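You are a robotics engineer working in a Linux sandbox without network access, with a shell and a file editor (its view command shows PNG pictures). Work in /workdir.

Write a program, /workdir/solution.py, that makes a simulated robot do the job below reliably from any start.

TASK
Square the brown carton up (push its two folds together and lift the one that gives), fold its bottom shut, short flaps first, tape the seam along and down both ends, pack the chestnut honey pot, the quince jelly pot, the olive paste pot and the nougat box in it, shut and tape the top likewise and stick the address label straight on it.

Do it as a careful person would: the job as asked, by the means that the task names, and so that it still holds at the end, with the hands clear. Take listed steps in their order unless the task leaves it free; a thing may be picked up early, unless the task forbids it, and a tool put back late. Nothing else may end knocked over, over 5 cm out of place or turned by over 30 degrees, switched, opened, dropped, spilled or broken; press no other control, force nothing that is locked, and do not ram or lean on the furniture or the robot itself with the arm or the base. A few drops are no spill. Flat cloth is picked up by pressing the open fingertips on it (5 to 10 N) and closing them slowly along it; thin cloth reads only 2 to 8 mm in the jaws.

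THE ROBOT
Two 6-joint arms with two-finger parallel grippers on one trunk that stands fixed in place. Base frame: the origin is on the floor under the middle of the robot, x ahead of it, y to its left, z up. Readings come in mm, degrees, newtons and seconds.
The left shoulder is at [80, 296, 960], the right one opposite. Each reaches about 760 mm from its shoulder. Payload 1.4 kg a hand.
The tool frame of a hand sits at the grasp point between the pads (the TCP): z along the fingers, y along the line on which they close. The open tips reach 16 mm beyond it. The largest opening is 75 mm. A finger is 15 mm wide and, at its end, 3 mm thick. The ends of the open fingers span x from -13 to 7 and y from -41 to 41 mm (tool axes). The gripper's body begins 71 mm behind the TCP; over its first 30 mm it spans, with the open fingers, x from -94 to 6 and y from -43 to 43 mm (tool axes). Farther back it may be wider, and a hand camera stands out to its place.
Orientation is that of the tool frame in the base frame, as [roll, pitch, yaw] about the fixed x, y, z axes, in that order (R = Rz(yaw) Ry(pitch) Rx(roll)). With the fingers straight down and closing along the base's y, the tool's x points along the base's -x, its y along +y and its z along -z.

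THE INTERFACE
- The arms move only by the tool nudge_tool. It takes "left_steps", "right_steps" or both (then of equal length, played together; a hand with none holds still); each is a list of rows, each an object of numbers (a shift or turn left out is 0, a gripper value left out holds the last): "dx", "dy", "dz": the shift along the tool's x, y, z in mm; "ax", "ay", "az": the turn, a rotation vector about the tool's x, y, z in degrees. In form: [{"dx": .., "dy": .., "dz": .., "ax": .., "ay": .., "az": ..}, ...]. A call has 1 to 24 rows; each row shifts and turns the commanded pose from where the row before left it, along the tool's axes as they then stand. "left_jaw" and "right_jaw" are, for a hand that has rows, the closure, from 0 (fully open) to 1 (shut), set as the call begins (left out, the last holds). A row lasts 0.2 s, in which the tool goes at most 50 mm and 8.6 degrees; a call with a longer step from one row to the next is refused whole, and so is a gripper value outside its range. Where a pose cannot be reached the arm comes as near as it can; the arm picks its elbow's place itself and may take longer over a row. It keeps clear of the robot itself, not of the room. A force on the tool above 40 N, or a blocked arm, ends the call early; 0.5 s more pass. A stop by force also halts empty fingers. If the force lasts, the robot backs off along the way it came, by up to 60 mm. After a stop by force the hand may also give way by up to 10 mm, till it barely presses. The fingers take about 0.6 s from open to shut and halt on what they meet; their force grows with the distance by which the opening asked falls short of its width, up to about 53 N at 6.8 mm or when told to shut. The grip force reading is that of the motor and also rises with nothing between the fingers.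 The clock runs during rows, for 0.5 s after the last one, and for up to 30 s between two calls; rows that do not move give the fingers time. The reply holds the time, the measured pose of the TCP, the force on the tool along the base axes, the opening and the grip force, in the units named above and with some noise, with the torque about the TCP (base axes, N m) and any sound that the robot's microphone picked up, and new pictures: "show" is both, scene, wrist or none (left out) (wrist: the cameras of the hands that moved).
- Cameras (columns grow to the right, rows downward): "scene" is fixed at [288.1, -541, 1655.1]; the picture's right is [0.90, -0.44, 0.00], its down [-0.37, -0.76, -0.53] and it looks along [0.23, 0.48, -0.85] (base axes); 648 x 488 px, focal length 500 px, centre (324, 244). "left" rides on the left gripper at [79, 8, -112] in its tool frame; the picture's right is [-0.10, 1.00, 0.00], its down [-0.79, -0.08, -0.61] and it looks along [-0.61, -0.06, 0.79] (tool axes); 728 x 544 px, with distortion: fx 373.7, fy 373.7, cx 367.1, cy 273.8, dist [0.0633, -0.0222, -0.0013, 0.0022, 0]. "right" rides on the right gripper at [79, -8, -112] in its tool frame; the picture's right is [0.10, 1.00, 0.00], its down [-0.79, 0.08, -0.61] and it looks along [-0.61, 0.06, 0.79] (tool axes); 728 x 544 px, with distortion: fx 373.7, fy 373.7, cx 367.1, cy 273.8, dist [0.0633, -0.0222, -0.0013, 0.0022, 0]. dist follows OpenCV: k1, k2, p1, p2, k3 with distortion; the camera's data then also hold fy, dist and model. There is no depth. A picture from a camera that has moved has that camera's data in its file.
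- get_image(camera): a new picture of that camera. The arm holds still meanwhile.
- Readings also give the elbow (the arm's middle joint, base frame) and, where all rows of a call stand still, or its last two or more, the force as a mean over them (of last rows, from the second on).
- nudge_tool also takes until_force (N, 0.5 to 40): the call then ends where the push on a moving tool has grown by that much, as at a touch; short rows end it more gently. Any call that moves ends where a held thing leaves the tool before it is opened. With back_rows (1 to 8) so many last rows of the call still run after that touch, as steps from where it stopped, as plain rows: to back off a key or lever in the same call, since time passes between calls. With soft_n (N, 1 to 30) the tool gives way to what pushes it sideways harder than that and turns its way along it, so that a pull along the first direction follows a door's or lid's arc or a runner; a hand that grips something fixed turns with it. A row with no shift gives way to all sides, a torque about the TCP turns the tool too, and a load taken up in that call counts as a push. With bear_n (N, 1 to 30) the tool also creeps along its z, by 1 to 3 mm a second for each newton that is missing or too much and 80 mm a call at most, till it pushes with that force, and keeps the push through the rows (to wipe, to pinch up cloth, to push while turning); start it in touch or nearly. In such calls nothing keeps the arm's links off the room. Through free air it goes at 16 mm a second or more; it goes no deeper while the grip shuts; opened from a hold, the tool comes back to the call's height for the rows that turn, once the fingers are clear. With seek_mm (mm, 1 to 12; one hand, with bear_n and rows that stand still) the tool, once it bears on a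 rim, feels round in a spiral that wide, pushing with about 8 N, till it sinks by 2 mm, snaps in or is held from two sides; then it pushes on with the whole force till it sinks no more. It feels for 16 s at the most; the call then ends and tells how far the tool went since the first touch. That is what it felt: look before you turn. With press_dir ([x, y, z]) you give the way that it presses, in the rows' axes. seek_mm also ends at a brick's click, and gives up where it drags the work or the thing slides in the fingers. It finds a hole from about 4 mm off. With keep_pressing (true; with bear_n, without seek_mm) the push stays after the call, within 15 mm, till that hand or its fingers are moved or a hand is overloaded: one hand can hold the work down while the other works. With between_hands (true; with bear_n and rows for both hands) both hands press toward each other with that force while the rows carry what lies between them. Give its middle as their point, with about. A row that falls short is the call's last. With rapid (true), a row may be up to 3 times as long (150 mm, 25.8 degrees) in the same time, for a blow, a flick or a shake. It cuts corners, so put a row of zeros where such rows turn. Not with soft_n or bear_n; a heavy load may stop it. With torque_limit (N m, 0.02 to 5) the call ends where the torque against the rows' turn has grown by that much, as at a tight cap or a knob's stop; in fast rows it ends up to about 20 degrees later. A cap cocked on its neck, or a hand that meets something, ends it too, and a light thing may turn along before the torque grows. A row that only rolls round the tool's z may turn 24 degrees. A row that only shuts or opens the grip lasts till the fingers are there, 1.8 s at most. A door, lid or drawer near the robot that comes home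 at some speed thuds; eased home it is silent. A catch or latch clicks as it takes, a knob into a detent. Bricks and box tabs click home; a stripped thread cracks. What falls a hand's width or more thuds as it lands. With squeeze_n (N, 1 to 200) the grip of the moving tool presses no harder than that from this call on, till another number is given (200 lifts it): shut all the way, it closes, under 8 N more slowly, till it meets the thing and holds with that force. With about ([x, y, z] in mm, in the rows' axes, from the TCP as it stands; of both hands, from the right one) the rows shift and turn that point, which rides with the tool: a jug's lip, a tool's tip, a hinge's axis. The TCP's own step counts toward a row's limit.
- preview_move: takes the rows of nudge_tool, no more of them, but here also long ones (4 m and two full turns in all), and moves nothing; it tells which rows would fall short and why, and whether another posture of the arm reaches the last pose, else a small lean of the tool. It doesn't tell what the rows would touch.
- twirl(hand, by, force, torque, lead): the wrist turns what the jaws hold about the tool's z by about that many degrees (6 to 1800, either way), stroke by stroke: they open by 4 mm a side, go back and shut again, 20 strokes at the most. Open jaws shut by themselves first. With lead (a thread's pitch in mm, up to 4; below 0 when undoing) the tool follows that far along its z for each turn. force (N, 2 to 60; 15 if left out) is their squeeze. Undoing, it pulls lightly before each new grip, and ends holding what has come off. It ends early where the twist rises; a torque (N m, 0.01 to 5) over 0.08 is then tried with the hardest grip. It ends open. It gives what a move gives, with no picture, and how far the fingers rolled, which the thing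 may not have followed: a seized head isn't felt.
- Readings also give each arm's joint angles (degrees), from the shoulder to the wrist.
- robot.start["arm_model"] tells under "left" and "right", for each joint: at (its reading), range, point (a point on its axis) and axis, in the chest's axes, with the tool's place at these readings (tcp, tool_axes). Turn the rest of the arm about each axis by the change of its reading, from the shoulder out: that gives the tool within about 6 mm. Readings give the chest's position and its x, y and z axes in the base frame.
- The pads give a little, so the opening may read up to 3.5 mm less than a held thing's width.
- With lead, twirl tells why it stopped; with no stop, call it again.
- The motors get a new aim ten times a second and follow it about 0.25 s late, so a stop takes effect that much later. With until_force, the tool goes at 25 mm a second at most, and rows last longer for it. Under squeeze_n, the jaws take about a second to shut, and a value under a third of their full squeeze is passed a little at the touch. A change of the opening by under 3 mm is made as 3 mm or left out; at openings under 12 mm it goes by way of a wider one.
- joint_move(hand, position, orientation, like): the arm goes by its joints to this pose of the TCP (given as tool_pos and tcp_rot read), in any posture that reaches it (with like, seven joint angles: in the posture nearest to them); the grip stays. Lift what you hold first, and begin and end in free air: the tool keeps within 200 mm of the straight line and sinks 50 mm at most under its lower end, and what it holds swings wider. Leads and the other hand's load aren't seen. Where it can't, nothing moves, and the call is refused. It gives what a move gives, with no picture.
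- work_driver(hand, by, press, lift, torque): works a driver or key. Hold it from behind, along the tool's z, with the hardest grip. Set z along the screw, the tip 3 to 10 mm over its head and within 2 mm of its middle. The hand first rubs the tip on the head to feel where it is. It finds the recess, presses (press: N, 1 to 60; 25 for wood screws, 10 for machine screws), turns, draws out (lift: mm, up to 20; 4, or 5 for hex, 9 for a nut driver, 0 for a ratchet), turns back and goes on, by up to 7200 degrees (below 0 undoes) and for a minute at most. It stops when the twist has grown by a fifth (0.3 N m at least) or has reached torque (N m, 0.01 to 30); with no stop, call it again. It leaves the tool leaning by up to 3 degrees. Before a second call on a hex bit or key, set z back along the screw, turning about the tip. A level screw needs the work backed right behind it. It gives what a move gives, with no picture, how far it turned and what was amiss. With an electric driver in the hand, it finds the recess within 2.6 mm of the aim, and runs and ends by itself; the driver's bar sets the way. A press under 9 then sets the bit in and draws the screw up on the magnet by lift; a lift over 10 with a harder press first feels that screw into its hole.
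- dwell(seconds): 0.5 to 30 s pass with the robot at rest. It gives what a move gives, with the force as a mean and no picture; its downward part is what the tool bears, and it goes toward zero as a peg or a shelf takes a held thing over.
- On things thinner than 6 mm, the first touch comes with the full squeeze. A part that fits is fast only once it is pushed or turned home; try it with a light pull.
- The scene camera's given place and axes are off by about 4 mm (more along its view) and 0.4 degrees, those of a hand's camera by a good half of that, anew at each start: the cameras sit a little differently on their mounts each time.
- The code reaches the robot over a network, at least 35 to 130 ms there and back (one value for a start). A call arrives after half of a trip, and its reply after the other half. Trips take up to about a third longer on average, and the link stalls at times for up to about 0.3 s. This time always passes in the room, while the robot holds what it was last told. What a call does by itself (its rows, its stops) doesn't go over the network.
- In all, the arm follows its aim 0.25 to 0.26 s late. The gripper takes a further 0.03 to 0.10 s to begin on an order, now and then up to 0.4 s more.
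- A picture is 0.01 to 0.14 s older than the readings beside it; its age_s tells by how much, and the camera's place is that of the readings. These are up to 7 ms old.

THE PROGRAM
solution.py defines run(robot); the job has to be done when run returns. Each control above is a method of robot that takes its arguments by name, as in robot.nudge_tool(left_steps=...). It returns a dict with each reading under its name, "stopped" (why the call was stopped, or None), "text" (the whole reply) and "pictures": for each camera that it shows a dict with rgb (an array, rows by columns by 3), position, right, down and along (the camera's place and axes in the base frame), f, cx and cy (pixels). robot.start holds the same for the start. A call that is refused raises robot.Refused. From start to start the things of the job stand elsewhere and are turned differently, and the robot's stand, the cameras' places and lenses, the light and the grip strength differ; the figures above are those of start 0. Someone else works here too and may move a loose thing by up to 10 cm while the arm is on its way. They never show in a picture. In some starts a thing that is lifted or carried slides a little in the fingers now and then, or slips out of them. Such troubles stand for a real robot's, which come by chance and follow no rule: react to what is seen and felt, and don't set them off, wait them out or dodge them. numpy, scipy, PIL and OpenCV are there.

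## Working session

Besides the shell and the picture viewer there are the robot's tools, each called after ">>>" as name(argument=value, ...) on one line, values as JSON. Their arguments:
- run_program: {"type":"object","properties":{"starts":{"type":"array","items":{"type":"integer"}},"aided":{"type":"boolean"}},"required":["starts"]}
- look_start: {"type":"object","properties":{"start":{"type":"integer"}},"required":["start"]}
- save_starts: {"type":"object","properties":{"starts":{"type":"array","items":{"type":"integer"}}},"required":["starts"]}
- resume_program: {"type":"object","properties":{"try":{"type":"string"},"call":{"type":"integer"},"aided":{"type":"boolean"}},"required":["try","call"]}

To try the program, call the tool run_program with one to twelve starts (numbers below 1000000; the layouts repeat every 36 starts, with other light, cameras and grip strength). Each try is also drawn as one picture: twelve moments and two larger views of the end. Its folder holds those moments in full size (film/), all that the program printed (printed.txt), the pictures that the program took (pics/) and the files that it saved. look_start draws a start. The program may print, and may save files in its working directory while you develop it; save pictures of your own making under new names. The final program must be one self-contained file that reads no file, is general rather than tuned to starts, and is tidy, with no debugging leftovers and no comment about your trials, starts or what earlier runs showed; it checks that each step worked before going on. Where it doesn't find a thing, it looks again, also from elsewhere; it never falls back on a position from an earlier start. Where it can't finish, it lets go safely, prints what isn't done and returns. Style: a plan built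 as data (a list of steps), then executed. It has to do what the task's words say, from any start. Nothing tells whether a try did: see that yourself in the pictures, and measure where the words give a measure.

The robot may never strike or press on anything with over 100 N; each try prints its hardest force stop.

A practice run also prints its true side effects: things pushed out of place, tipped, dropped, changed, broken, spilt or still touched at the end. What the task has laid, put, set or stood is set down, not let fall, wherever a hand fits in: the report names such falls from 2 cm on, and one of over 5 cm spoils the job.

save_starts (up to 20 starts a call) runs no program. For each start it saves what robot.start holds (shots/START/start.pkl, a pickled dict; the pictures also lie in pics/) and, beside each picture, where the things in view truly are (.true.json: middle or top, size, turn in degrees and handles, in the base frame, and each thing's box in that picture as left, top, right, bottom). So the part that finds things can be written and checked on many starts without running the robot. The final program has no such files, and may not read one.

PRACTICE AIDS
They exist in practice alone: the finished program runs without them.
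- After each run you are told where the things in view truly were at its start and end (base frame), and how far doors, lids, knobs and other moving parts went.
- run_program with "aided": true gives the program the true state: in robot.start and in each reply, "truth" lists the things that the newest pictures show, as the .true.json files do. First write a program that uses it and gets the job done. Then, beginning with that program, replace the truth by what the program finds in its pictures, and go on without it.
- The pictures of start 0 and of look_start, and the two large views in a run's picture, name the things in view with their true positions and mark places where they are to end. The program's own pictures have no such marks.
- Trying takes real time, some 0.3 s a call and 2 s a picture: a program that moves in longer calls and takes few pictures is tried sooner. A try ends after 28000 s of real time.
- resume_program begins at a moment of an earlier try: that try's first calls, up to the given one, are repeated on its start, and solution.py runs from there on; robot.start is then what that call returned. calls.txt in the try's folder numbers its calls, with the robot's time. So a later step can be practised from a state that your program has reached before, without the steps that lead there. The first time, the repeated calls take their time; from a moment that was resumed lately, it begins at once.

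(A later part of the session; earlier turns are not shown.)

```bash
cd /workdir && sed -n 261,504p src/e_job.py
```

```text
        self.lean_long_flap(end, near)
        self.let_go(LEFT)
        self.find_carton([LEFT], shear=2, flaps=4)
        HOOK(self, 'long')

    def lean_long_flap(self, end, wall):
        """The left hand takes a long flap by its corner, bends it as far as there is room and keeps hold."""
        def bend(angle):
            states = self.folding(end, {wall: angle}) + [self.carton.folded(end, {wall: 0.6 * angle})]
            self.bend(states, end, {LEFT: wall}, SEAM)
        first_possible(bend, (70, 63, 57, 52))

    def crease(self, end):
        """Presses both leaning long flaps right down, from opposite sides, so that they spring back less."""
        rig, (far, near) = self.rig, self.sides()[2:]
        states = self.folding(end, {far: 89, near: 89})
        top = pose(self.carton.frame[:3, 3] + HINGE[FRONT] * Z, axes(Z, SEAM))
        rig.grip(LEFT, 0)
        rig.things['right side'] = [block((-300, -30), (-200, 200), (100, 400), top)]
        left = self.pick(LEFT, states, self.pushes(states, end, far, (68, 60), (0, 15), SEAM), skip=['other'])
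        del rig.things['right side']
        right = self.pick(RIGHT, states, self.pushes(states, end, near, (68, 60), (-15, 0), SEAM),
                          other=rig[LEFT].reach(left)[0])
        self.follow({LEFT: left, RIGHT: right}, {LEFT: 0, RIGHT: 0}, self.carton.folded(end, {far: 48, near: 48}))
        rig.robot.dwell(seconds=8)
        rig.move({LEFT: left[-2::-1], RIGHT: right[-2::-1]}, step=14)
        rig.park(LEFT)
        self.find_carton([RIGHT], shear=1, flaps=4, reach=30)

    def seam(self):
        """The frame at the seam's right end: x along the seam, z up."""
        along = self.carton.outward(self.sides()[0])
        return pose(self.carton.frame[:3, 3], axes(Z, along)) @ pose((-LENGTH / 2 - CARD, 0, HINGE[FRONT] + CARD / 2))

    def press(self, hand, frames, force):
        """Leads the fingertips through frames and presses them down at the last."""
        self.rig.guide(hand, TIP)
        for frame in frames:
            self.rig.glide({hand: frame})
        self.rig.glide({hand: frames[-1]}, {hand: -force * Z})

    def lift_off(self, hand, height=45.0):
        rig, frame = self.rig, self.rig[hand].led
        rig.glide({hand: frame})
        rig.glide({hand: shifted(frame, height * Z)}, step=9)

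    def hold_shut(self, end):
        """The left hand's open fingers press both long flaps down, near the seam's left end."""
        rig, carton, seam, count = self.rig, self.carton, self.seam(), 600
        slant, flip = rig.random.uniform(10, 55, (count, 1, 1)), rig.random.choice([-1, 1], (count, 1, 1))
        rotation = axes(-Z * cos(slant) - seam[:3, 0] * sin(slant), y=seam[:3, 1] * flip)
        ways = touching(place(seam, [(199, 0, height) for height in (85, 40, 0)]), Z, rotation)
        shut = carton.changed(flaps=np.where(np.arange(2)[:, None] == end, 90, carton.flaps))
        way = self.pick(LEFT, [carton, shut, shut], (ways, np.abs(slant.ravel() - 35)), 60)
        rig.travel(LEFT, way[0], jaws={LEFT: 75}, margin=15)
        rig.guide(LEFT, TIP)
        rig.glide({LEFT: way[0]})
        rig.glide({LEFT: way[1]}, step=7)
        rig.glide({LEFT: way[2]}, {LEFT: -6 * Z}, jaws={LEFT: 44}, squeeze_n=30)
        rig.glide({LEFT: way[2]}, {LEFT: -15 * Z})
        self.keep(shut)

    def let_go(self, hand, width=20.0, back=55.0):
        self.rig.grip(hand, width, hold=4)
        self.rig.move({hand: self.rig[hand].goal @ pose(-back * Z)})

    def clasps(self, path, wall, spot, count=3000):
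        """Ways for shut fingertips to press on a spot of an end wall and go with the carton; and their cost.

        The hand may turn less than the carton, which then swings on the fingertips by its own weight.
        """
        random, carton = self.rig.random, path[0]
        normal = carton.frame[:3, :3].T @ carton.outward(wall)
        around, slant, lag = random.uniform((0, 25, 0), (360, 66, 0.7), (count, 1, 3)).T[..., None].swapaxes(1, 2)
        rotation = axes((Y * cos(around) + Z * sin(around)) * sin(slant) - normal * cos(slant),
                        random.normal(0, 1, (count, 1, 3)))
        rotation = spin(0, lag[..., 0] * [carton.tipped - state.tipped for state in path]) @ rotation
        grips = touching(normal * (LENGTH / 2 + CARD) + np.r_[0, spot], normal, rotation)
        grips[:, [0, -1]] = shifted(grips[:, [0, -1]], 22 * normal)
        self.lag = lag.ravel()
        return np.array([state.frame for state in path]) @ grips, (0.3 * np.abs(slant - 45) + 40 * lag).ravel()

    def tip_over(self, goal, spot, leftward):
        """Takes the carton between both hands' fingertips and sets it down a quarter turn on, as the goal shows it."""
        rig, start = self.rig, self.carton
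        change = np.r_[goal.spot[:2] - start.spot[:2], wrap(goal.spot[2] - start.spot[2])]
        path = [start] * 2 + [start.changed(spot=start.spot + change * k, lift=14,
                                            tipped=start.tipped + k * (goal.tipped - start.tipped))
                              for k in np.linspace(0, 1, 7)] + [goal] * 2
        walls = {LEFT: start.wall_toward(leftward), RIGHT: start.wall_toward(-leftward)}
        ways = {hand: self.pick(hand, path, self.clasps(path, wall, spot), 0, ['other']) for hand, wall in walls.items()}
        for hand, way in ways.items():
            rig.travel(hand, way[0], jaws={hand: 0}, margin=15)
            rig.guide(hand, TIP)
        for k, force in [(0, 0), (1, 0), (1, 3), *((k, 12) for k in range(1, len(path) - 1)), (-2, 0), (-1, 0)]:
            off = rig.glide({hand: way[k] for hand, way in ways.items()},
                            {hand: -force * path[k].outward(wall) for hand, wall in walls.items()})
            HOOK(self, k, off)
        self.keep(goal)

    # ---- the goods

    def carry(self, hand, name, targets, cost, descent):
        """Takes a good and stands it at one of the targets, coming down through the given offsets."""
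        rig, (body,), count = self.rig, self.rig.things[name], len(targets)
        width, tilt = 2 * body.half[1], rig.random.uniform(-45, 45, count)
        grips = pose((body.half[2] - 14) * Z, DOWN @ spin(1, tilt))
        turns = rig.random.choice([0, 180], count) if name == NOUGAT else rig.random.uniform(0, 360, count)
        starts = body.frame @ pose(rotation=spin(2, turns)) @ grips
        lean = np.minimum(-28 - tilt, 0)
        ends = [shifted(targets @ grips, by) @ pose(rotation=spin(1, lean * ramp(by[2], 70, 190))) for by in descent]
        ways = np.stack([shifted(starts, 70 * Z), starts] + ends, 1)
        k = rig.choose(hand, ways, cost + 0.1 * np.abs(tilt), [name], width + 6)
        way = ways[k]
        print(name, rig.chosen, tilt[k], way[1, :3, 2] * 100, way[-1, :3, 2] * 100)
        print(self.grasp(hand, way[0], way[1], width + 20, 10 if name == NOUGAT else 25))
        rig.move({hand: way[0]}, step=12)
        HOOK(self, 'lifted')
        del rig.things[name]
        rig[hand].load = type(body)(inverse(grips[k]), 2 * body.half).balls(16)
        rig.travel(hand, way[2], step=28, twist=7, margin=18)
        rig.guide(hand, 0 * Z)
        for frame in way[2:]:
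            off = rig.glide({hand: frame}, step=12)
        HOOK(self, 'down', off)
        rig[hand].load, rig.things[name] = np.zeros((0, 4)), [type(body)(targets[k], 2 * body.half)]
        rig.grip(hand, width + 9, hold=4)
        rig.glide({hand: way[-3:1:-1]}, step=16)

    def pack(self, name, leftward):
        random, carton, count = self.rig.random, self.carton, 4000
        along = carton.outward(carton.wall_toward(leftward))
        across, (u, v) = np.cross(along, Z), SLOTS[name]
        spot, slide = carton.frame[:3, 3] + u * along + v * across, along * 16 * (name != NOUGAT)
        yaws = yaw_of(-along) + random.uniform(-1, 1, count) * (6 if name == NOUGAT else 16)
        descent = [(25 - u) * along - v * across + 195 * Z, slide + 100 * Z, slide + 50 * Z, slide + 6 * Z, 0 * Z]
        self.carry(LEFT, name, good_at(name, *spot[:2], 0, TABLE + 6).frame @ pose(rotation=spin(2, yaws)), 0, descent)

    # ---- the tape gun

    def find_gun(self):
        rig, views = self.rig, [self.rig.picture('scene')]
        for y in (-520, -400, -640, -250):
            gun = spot_gun(views) if self.gun is None else self.gun
            target = vec(450, y, TABLE) if gun is None else place(gun, (-140, 45, 0))
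            views += filter(None, [rig.look(RIGHT, target, vec(0.3, (y + 520) / 400, -1), 330)])
            self.gun = spot_gun(views)
            if self.gun is not None and len(views) > 1:
                rig.things['gun'], self.views = gun_boxes(self.gun), views
                return
        raise Trouble('the tape gun is not to be seen')

    def grasp(self, hand, before, frame, width, squeeze):
        """Takes the open fingers to a frame from one before it, and shuts them."""
        rig = self.rig
        rig.travel(hand, before, jaws={hand: width}, margin=15)
        rig.settle({hand: before})
        rig.move({hand: frame}, step=10)
        rig.settle({hand: frame})
        rig.grip(hand, 0, hold=6, squeeze_n=squeeze)
        return rig[hand].width

    def take_gun(self):
        """Takes the gun with the hand's camera toward the roller; turns it first if the wrist can't get round."""
        rig, hold = self.rig, gun_grasp(15)
        for _ in range(3):
            self.find_gun()
            turns = np.arange(0.0, 91, 5)
            pivot = place(self.gun, (-215, 32, 0))
            room = np.array([rig[RIGHT].reach(turned(self.gun, a * Z, pivot) @ hold)[1] for a in turns])
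            if room[0] > 8:
                break
            frame = self.gun @ gun_grasp(0, 0, -215)
            self.grasp(RIGHT, frame @ pose(-50 * Z), frame, 55, 30)
            angle = turns[np.argmax(room > 16)]
            rig.move({RIGHT: turned(frame, angle * Z, pivot)}, twist=4)
            self.gun = turned(self.gun, angle * Z, pivot)
            rig.things['gun'] = gun_boxes(self.gun)
            self.let_go(RIGHT, 55, 70)
        if not 17 < self.grasp(RIGHT, self.gun @ hold @ pose(-50 * Z), self.gun @ hold, 55, 200) < 26:
            raise Trouble('the gun\'s handle is not in the fingers')
        self.gun_in_hand = inverse(hold)
        del rig.things['gun']
        rig.shift(RIGHT, 60 * Z, step=10)
        rig[RIGHT].load = gun_balls(self.gun_in_hand)

    def weigh_up_gun(self):
        """Measures how the gun sits in the fingers."""
        arm, guess = self.rig[RIGHT], self.gun_in_hand
        load, arm.load = arm.load, arm.load[:0]
        views = [self.rig.picture(RIGHT), self.rig.picture('scene')]
        arm.load = load

        def held(values):
            return nudged(np.eye(4), values) @ guess
        fit = Fit(lambda v: gun_shape(arm.tool @ held(v)), np.zeros(6), (5, 1, 4, 1, 5, 1.5), views, 36)
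        self.views, self.fit = views, fit
        if fit.quality > 0.4:
            self.gun_in_hand = held(fit.values)

    def tape(self, end):
        """Rolls the tape up the right end, along the seam and down the left end, and cuts it there."""
        rig, seam, count = self.rig, self.seam(), 3000

        def gun(along, up, lean, *_):
            return gun_at(place(seam, (along, 0, up)), seam[:3, 0], float(lean)) @ inverse(self.gun_in_hand)

        def roll(rows):
            for row in rows:
                off = rig.glide({RIGHT: gun(*row)}, {RIGHT: row[3] * seam[:3, 0] - row[4] * Z})
                HOOK(self, row, off)
        self.hold_shut(end)
        HOOK(self, 'held')
        rig.travel(RIGHT, gun(*STROKE['up'][0]), step=25, twist=6)
        rig.guide(RIGHT, self.gun_in_hand[:3, 3])
        rig.heard.clear()
        roll(STROKE['up'] + STROKE['along'])
        self.lift_off(LEFT)
        rig.park(LEFT)
        roll(STROKE['on'])
        sight = unit(rig.random.normal(0, 1, (count, 3)) * rig.random.uniform(0, 0.6, (count, 1)) - Z)
        spots = place(seam, rig.random.uniform((110, -70, 0), (190, -45, 0), (count, 3)))
        rotation = axes(sight, rig.random.normal(0, 1, (count, 3)))
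        ways = np.stack([touching(spots + height * Z, Z, rotation) for height in (40, 0, 0, 0)], 1)
        passing = rig.joints(RIGHT, np.array([gun(*STROKE['down'][k]) for k in (0, 1, 7, -1)]))
        way = ways[rig.choose(LEFT, ways, 30 * (1 + sight[:, 2]), ['carton'], 0, self.carton.boxes(), 25, passing)]
        rig.travel(LEFT, way[0], jaws={LEFT: 0}, margin=15)
        self.press(LEFT, way[:2], 14)
        roll(STROKE['down'])
        self.lift_off(LEFT)
        rig.park(LEFT)
        rig.shift(RIGHT, 90 * Z)
        print(rig.heard.count('rip'), rig.heard.count('snap'))

    def put_gun(self):
        rig, frame = self.rig, self.gun @ inverse(self.gun_in_hand)
        rig.travel(RIGHT, shifted(frame, 50 * Z), step=25, twist=6)
        rig.guide(RIGHT, self.gun_in_hand[:3, 3])
        for height in (25, 8, -2):
            rig.glide({RIGHT: shifted(frame, height * Z)})
        rig[RIGHT].load = np.zeros((0, 4))
        rig.things['gun'] = gun_boxes(self.gun)
        rig.move({RIGHT: frame}, jaws={RIGHT: 55}, hold=3)
        rig.move({RIGHT: frame @ pose(-70 * Z)})
```

```bash
cd /workdir && cat src/d_carton.py src/d_things.py
```

```text
# ---------------------------------------------------------------- the carton

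LENGTH, WIDTH, CARD, FLAP = 220.0, 160.0, 3.5, 81.0
HINGE = (50.5, 47.0, 50.5, 47.0)
FRONT, LEFT_END, BACK, RIGHT_END = range(4)
BOTTOM, TOP = 0, 1
FLAT = 2.0


class Carton:
    """Own axes: x to its left end, y from front wall to back wall, z to its top, from the tube's middle.

    spot: x, y and yaw on the table. Lying on its front wall, its top points the way of the yaw, and from
    there it is tipped about its long axis: by 90 it stands on its head, by 270 upright. opened is the
    angle between front wall and left end. flaps[BOTTOM or TOP][wall] is 90 when shut.
    """

    def __init__(self, spot, opened=FLAT, tipped=0.0, flaps=np.zeros((2, 4)), lift=0.0):
        self.spot, self.opened, self.tipped, self.lift = np.array(spot, float), opened, tipped, lift
        self.flaps = np.array(flaps, float)
        end = HINGE[FRONT] + (FLAP if sin(tipped) > 0 else CARD / 2)
        height = abs(cos(tipped)) * (CARD + sin(opened) * WIDTH / 2) + abs(sin(tipped)) * end
        self.frame = (flat_pose(*spot, TABLE + height + lift) @ pose(rotation=spin(1, tipped) @ axes(X, Y))
                      @ pose(-cos(opened) * WIDTH / 2 * X))
        self.ahead, self.left = spin(2, spot[2]).T[:2]

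    def changed(self, **changes):
        return Carton(**{key: getattr(self, key) for key in ('spot', 'opened', 'tipped', 'flaps', 'lift')} | changes)

    def moved(self, move):
        return self.changed(spot=np.r_[place(move, np.r_[self.spot[:2], 0])[:2], self.spot[2] + yaw_of(move[:3, 0])])

    def placed(self, middle, wall, direction):
        """The carton with its middle at a place, and a wall facing a direction."""
        here = self.frame[:3, 3] * (1, 1, 0)
        return self.moved(flat_pose(*middle, yaw_of(direction) - yaw_of(self.outward(wall)), 0) @ pose(-here))

    def opened_to(self, angle, keep):
        """The carton at another angle, with one wall left where it is."""
        was, spot = self.boxes()[keep].frame, self.spot.copy()
        spot[2] += wrap(yaw_of(was[:3, 0]) - yaw_of(self.changed(opened=angle).boxes()[keep].frame[:3, 0]))
        spot[:2] += (was - self.changed(opened=angle, spot=spot).boxes()[keep].frame)[:2, 3]
        return self.changed(opened=angle, spot=spot)

    def folded(self, end, angles):
        """The carton with the flaps of some walls at other angles."""
        flaps = self.flaps.copy()
        flaps[end, list(angles)] = list(angles.values())
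        return self.changed(flaps=flaps)

    def on_flap(self, end, wall, out, along=0.0):
        """A point on a flap's outer face, so far out from its hinge and along it from the middle; and the normal."""
        frame, outer = self.flap(end, wall).frame, -1 if end == TOP else 1
        return place(frame, [along, outer * CARD / 2, out - FLAP / 2]), outer * frame[:3, 1]

    def outward(self, wall):
        folds = self.folds()
        return self.frame[:3, :3] @ unit(np.cross(folds[(wall + 1) % 4] - folds[wall], Z))

    def wall_toward(self, direction):
        return max(range(4), key=lambda wall: self.outward(wall) @ direction)

    def folds(self):
        side = vec(-cos(self.opened), sin(self.opened), 0) * WIDTH
        front = np.array([-X, X]) * LENGTH / 2
        return np.vstack([front, front[::-1] + side]) - side / 2

    def boxes(self):
        """Four walls, four bottom flaps, four top flaps."""
        folds, walls, flaps = self.folds(), [], ([], [])
        for k in range(4):
            a, b = folds[k], folds[(k + 1) % 4]
            along = unit(b - a)
            out = np.cross(along, Z)
            middle = (a + b) / 2 + out * CARD / 2
            walls.append(Box(self.frame @ pose(middle, axes(Z, along)), (norm(b - a), CARD, 2 * HINGE[k])))
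            for end, up in ((BOTTOM, -Z), (TOP, Z)):
                reach = up * cos(self.flaps[end, k]) - out * sin(self.flaps[end, k])
                frame = pose(middle + up * HINGE[k] + reach * FLAP / 2, axes(reach, along))
                flaps[end].append(Box(self.frame @ frame, (norm(b - a) - 6, CARD, FLAP)))
        return walls + flaps[BOTTOM] + flaps[TOP]

    def balls(self, frame):
        """Balls along the tube's edges and across its walls, in the axes of a frame."""
        folds = self.folds()
        ring = np.vstack([np.linspace(a, b, 4, endpoint=False) for a, b in zip(folds, np.roll(folds, -1, 0))])
        ends = HINGE[FRONT] - 6 + FLAP * cos(self.flaps.min(1))
        middles = np.vstack([ring + z * Z for z in np.linspace(-ends[BOTTOM], ends[TOP], 5)])
        return np.c_[place(inverse(frame) @ self.frame, middles), np.full(len(middles), 14)]

    def rim(self):
        """Points a little inside the edges of walls and flaps."""
        return np.vstack([place(box.frame, [(x, 0, z) for x in (-1, 0, 1) for z in (-1, 1)] * (box.half - 4))
                          for box in self.boxes()])

    def flap(self, end, wall):
        return self.boxes()[4 + 4 * end + wall]

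    def parts(self):
        return [box.corners() for box in self.boxes()]


def table_map(views, colour, z, cell=6.0):
    """A plan of the table: above 0 where the colour shows at height z, below 0 where bare table does."""
    xs, ys = np.arange(100, 900, cell), np.arange(-800, 550, cell)
    grid = np.stack([*np.meshgrid(xs, ys, indexing='ij'), np.full((len(xs), len(ys)), z)], -1)
    score = sum(view.sample(colour, grid) - view.sample('table', grid) for view in views)
    return grid, (score / np.maximum(sum(view.sees(grid).astype(int) for view in views), 1)).astype(np.float32)


def best_rectangle(grid, score, size, rim, yaws):
    """x, y, yaw and score of the rectangle that is fullest inside and emptiest around."""
    cell = grid[1, 0, 0] - grid[0, 0, 0]
    steps = np.arange(-(count := int((norm(size) / 2 + rim) / cell) + 1), count + 1) * cell
    offsets, best = np.stack(np.meshgrid(steps, steps, indexing='ij'), -1), (0, 0, 0, -np.inf)
    for yaw in yaws:
        out = (np.abs(offsets @ spin(2, yaw)[:2, :2]) - np.asarray(size) / 2).max(-1)
        inside, around = out < 0, (out > 0) & (out < rim)
        fits = cv2.filter2D(score, -1, (inside / inside.sum() - 0.6 * around / around.sum()).astype(np.float32),
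                            borderType=cv2.BORDER_CONSTANT)
        where = np.unravel_index(fits.argmax(), fits.shape)
        if fits[where] > best[3]:
            best = (*grid[where][:2], yaw, fits[where])
    return best


def flat_shape(values):
    return {'card': Carton(values).parts()}


def spot_flat_carton(views):
    """A first guess at where the flat carton lies; None if it does not show."""
    x, y, yaw, score = best_rectangle(*table_map(views, 'card', TABLE + 9), (262, 380), 30, range(-90, 90, 3))
    return vec(x - 80 * sin(yaw), y + 80 * cos(yaw), yaw) if score > 0.5 else None


def right_way_round(spot, views):
    """The flat carton's outline is the same both ways round; the slots between its flaps are not."""
    frame, darkness = flat_pose(*spot, TABLE + 11), []
    for slot in (-50, -110):
        points = place(frame, [[[s * x, slot + y, 0] for s in (-1, 1) for x in range(62, 124, 6)]
                               for y in range(-16, 17, 2)])
        depth = 0.0
        for view in views:
            seen = view.sees(points).all(0)
            if seen.sum() > 3:
                level = view.at(view.colours[..., 2], view.project(points))[:, seen].mean(1)
                depth += (np.median(level) - level.min()) * seen.sum()
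        darkness.append(depth)
    if darkness[0] >= darkness[1]:
        return spot
    return np.r_[place(frame, [0, -160, 0])[:2], wrap(spot[2] + 180)]


# ---------------------------------------------------------------- the tape gun

# Own axes: from the roller's middle, x from the handle to the roller, z up as it lies on the table.
ROLLER, GUN_HEIGHT = 12.0, 29.0
HANDLE = block((-294, -166), (22, 42), (-16, 16))


def gun_shape(frame):
    return {'tape': [place(frame, drum(-104.5, 59, 54, (-24, 24)))],
            'red': [place(frame, drum(-104.5, 59, 37, (24, 25))), HANDLE.moved(frame).corners()]}


def gun_boxes(frame):
    roll = [Box(frame @ flat_pose(-104.5, 59, yaw, 0), (104, 60, 58)) for yaw in (0, 60, 120)]
    return roll + [HANDLE.moved(frame), block((-100, 12), (-12, 28), (-29, 25), frame),
                   block((-177, -100), (5, 45), (-29, -25), frame)]


def gun_balls(frame):
    balls = ([(x, y, z, 28) for x, y, z in drum(-104.5, 59, 28, [0], 6)] + [(x, 32, 0, 17) for x in range(-280, -160, 28)]
             + [(x, y, z, 14) for x, y in ((0, 0), (-22, 14), (-50, 12)) for z in (-14, 14)])
    return np.c_[place(frame, np.array(balls)[:, :3]), np.array(balls)[:, 3]]


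def gun_grasp(lean, roll=180.0, along=-190.0):
    """The tool frame on the handle, in the gun's axes."""
    return pose((along, 32, 0), spin(1, -lean) @ DOWN @ spin(2, roll))


def gun_at(point, way, lean):
    """The gun with its roller at a point, set to roll along a level way, its handle leaning ahead from upright."""
    return pose(point, axes(np.cross(Z, way), -Z) @ spin(2, lean))


def spot_gun(views):
    """The frame of the gun that lies on the table; None if it does not show."""
    hub = pose((-104.5, 59, 0))
    frames = table_moves(vec(450, -300, TABLE), 450, 8)[0] @ flat_pose(450, -300, 0, TABLE + GUN_HEIGHT)
    score = match(views, [('red', drum(0, 0, 25, [25], 8), 0.5), ('tape', drum(0, 0, 46, [24], 12), 0.5)], frames)
    frames = frames[score.argmax()] @ pose(rotation=spin(2, np.arange(0.0, 360, 3))) @ inverse(hub)
    turned_score = match(views, [('red', [(x, 32, 16) for x in range(-285, -170, 12)], 1)], frames)
    if min(score.max(), turned_score.max()) < 0.55:
        return None
    guess = frames[turned_score.argmax()]
    fit = Fit(lambda v: gun_shape(flat_pose(*v, guess[2, 3])), [*guess[:2, 3], yaw_of(guess[:3, 0])], (12, 12, 4), views, 16)
    return flat_pose(*fit.values, guess[2, 3]) if fit.quality > 0.4 else None


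# ---------------------------------------------------------------- the goods

HONEY, QUINCE, OLIVE, NOUGAT = GOODS = ('chestnut honey pot', 'quince jelly pot', 'olive paste pot', 'nougat box')
TINTS = {HONEY: ('yellow', 'tape'), QUINCE: ('white', 'red'), OLIVE: ('table', 'olive'), NOUGAT: ('blue', 'blue')}
SLOTS = {HONEY: (-79, 16), QUINCE: (-32, -16), OLIVE: (15, 16), NOUGAT: (76, -21)}


def good_at(name, x, y, yaw=0.0, floor=TABLE):
    kind, size = (Box, (60, 40, 70)) if name == NOUGAT else (Drum, (52, 52, 66))
    return kind(flat_pose(x, y, yaw, floor + size[2] / 2), size)


def good_shape(name, frame):
    if name == NOUGAT:
        return {'blue': [Box(frame, (60, 40, 70)).corners()]}
    lid = place(frame, drum(0, 0, LIDR, (LIDZ, 33)))
    return {'other': [place(frame, drum(0, 0, BODYR, (BODY0, BODY1))), lid], TINTS[name][0]: [lid]}
LIDR, LIDZ, BODYR, BODY0, BODY1 = 23, 21, 26, -33, 17


def spot_good(name, views, about, reach, screens):
    """A good that stands within reach of a place; None if it does not show there."""
    (top, side), ring = TINTS[name], drum(0, 0, 22, (-22, 6), 12)
    frames = table_moves(about, reach, 6)[0] @ good_at(name, *about[:2]).frame
    score = match(views, [(top, drum(0, 0, 17, [33], 8), 0.35), (side, np.c_[ring, unit(ring * (1, 1, 0))], 0.65)], frames)
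    if score.max() < 0.45:
        return None
    frame = frames[score.argmax()]
    if name == NOUGAT:
        frames = table_moves(frame[:3, 3], 15, 3, range(0, 180, 6))[0] @ frame
        inside = [(x, y, z) for x in (-25, 0, 25) for y in (-15, 15) for z in (-30, 35)]
        frame = frames[match(views, [('blue', inside, 1)], frames).argmax()]
    fit = Fit(lambda v: good_shape(name, good_at(name, *v).frame), [*frame[:2, 3], yaw_of(frame[:3, 0])], (8, 8, 10),
              views, 16, {'other': screens}, gap=5)
    spot_good.info = (score.max(), fit.quality, fit.matched, norm(fit.values[:2] - frame[:2, 3]))
    return good_at(name, *fit.values)


# ---------------------------------------------------------------- the table and the leaflet on it

def table_edge(views, outward, distances, along):
    """How far out in a direction the table shows."""
    points = np.outer(distances, outward)[:, None] + np.outer(along, np.abs(np.cross(outward, Z))) + TABLE * Z
    bare = sum(view.sample('table', points) for view in views) > 0.5 * sum(view.sees(points) * 1 for view in views)
    return distances[bare.mean(1) > 0.25].max(initial=distances[0])


def spot_leaflet(views, edge):
    """Blocks for the leaflet that stands like a tent behind the carton; None if it does not show."""
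    middle = vec(edge + 450, -250, TABLE)
    frames = table_moves(middle, 250, 10, range(-24, 25, 3))[0] @ pose(middle)
    marks = [('white', [(4, y, 10) for y in range(-195, 196, 65)], 0.5),
             ('table', [(-12, y, 0) for y in range(-195, 196, 130)] + [(10, -228, 0), (10, 228, 0)], 0.5)]
    score = match(views, marks, frames)
    frame = frames[score.argmax()]
    spot_leaflet.info = (score.max(), frame[:2, 3], yaw_of(frame[:3, 0]))
    if score.max() > 0.65:
        return [block((-4, 120), (-218, 218), (0, 305), frame @ pose(rotation=spin(1, 18)))]
    return None


# ---------------------------------------------------------------- the label

# Own axes: from the middle of the edge that stands out of the feeder, x along the label, z up.
LABEL_HEIGHT = 75.0
LABEL = block((0, 115), (-38, 38), (-0.2, 0))
FEEDER = [block((33, 142), (-59, 59), (-LABEL_HEIGHT, -1)), block((24, 33), (-50, 50), (-6, -1))]


def spot_label(views):
    """The frame of the label on its feeder; None if it does not show."""
    middle = vec(560, 100, TABLE + LABEL_HEIGHT)
    frames = table_moves(middle, 330, 8, range(-56, 57, 8))[0] @ pose(middle - 70 * X)
    around = [(x, y, 0) for x in (50, 75, 100, 128) for y in (-49, 49)] + [(128, y, 0) for y in (-20, 20)]
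    score = match(views, [('white', [(x, y, 0) for x in (8, 40, 75, 105) for y in (-30, 30)], 0.5), ('dark', around, 0.5)],
                  frames)
    if score.max() < 0.6:
        return None
    guess = frames[score.argmax()]
    fit = Fit(lambda v: {'white': [LABEL.moved(flat_pose(*v)).corners()]}, [*guess[:2, 3], yaw_of(guess[:3, 0]), middle[2]],
              (12, 12, 6, 2), views, 16, gap=7)
    return flat_pose(*fit.values) if fit.quality > 0.5 else None
```

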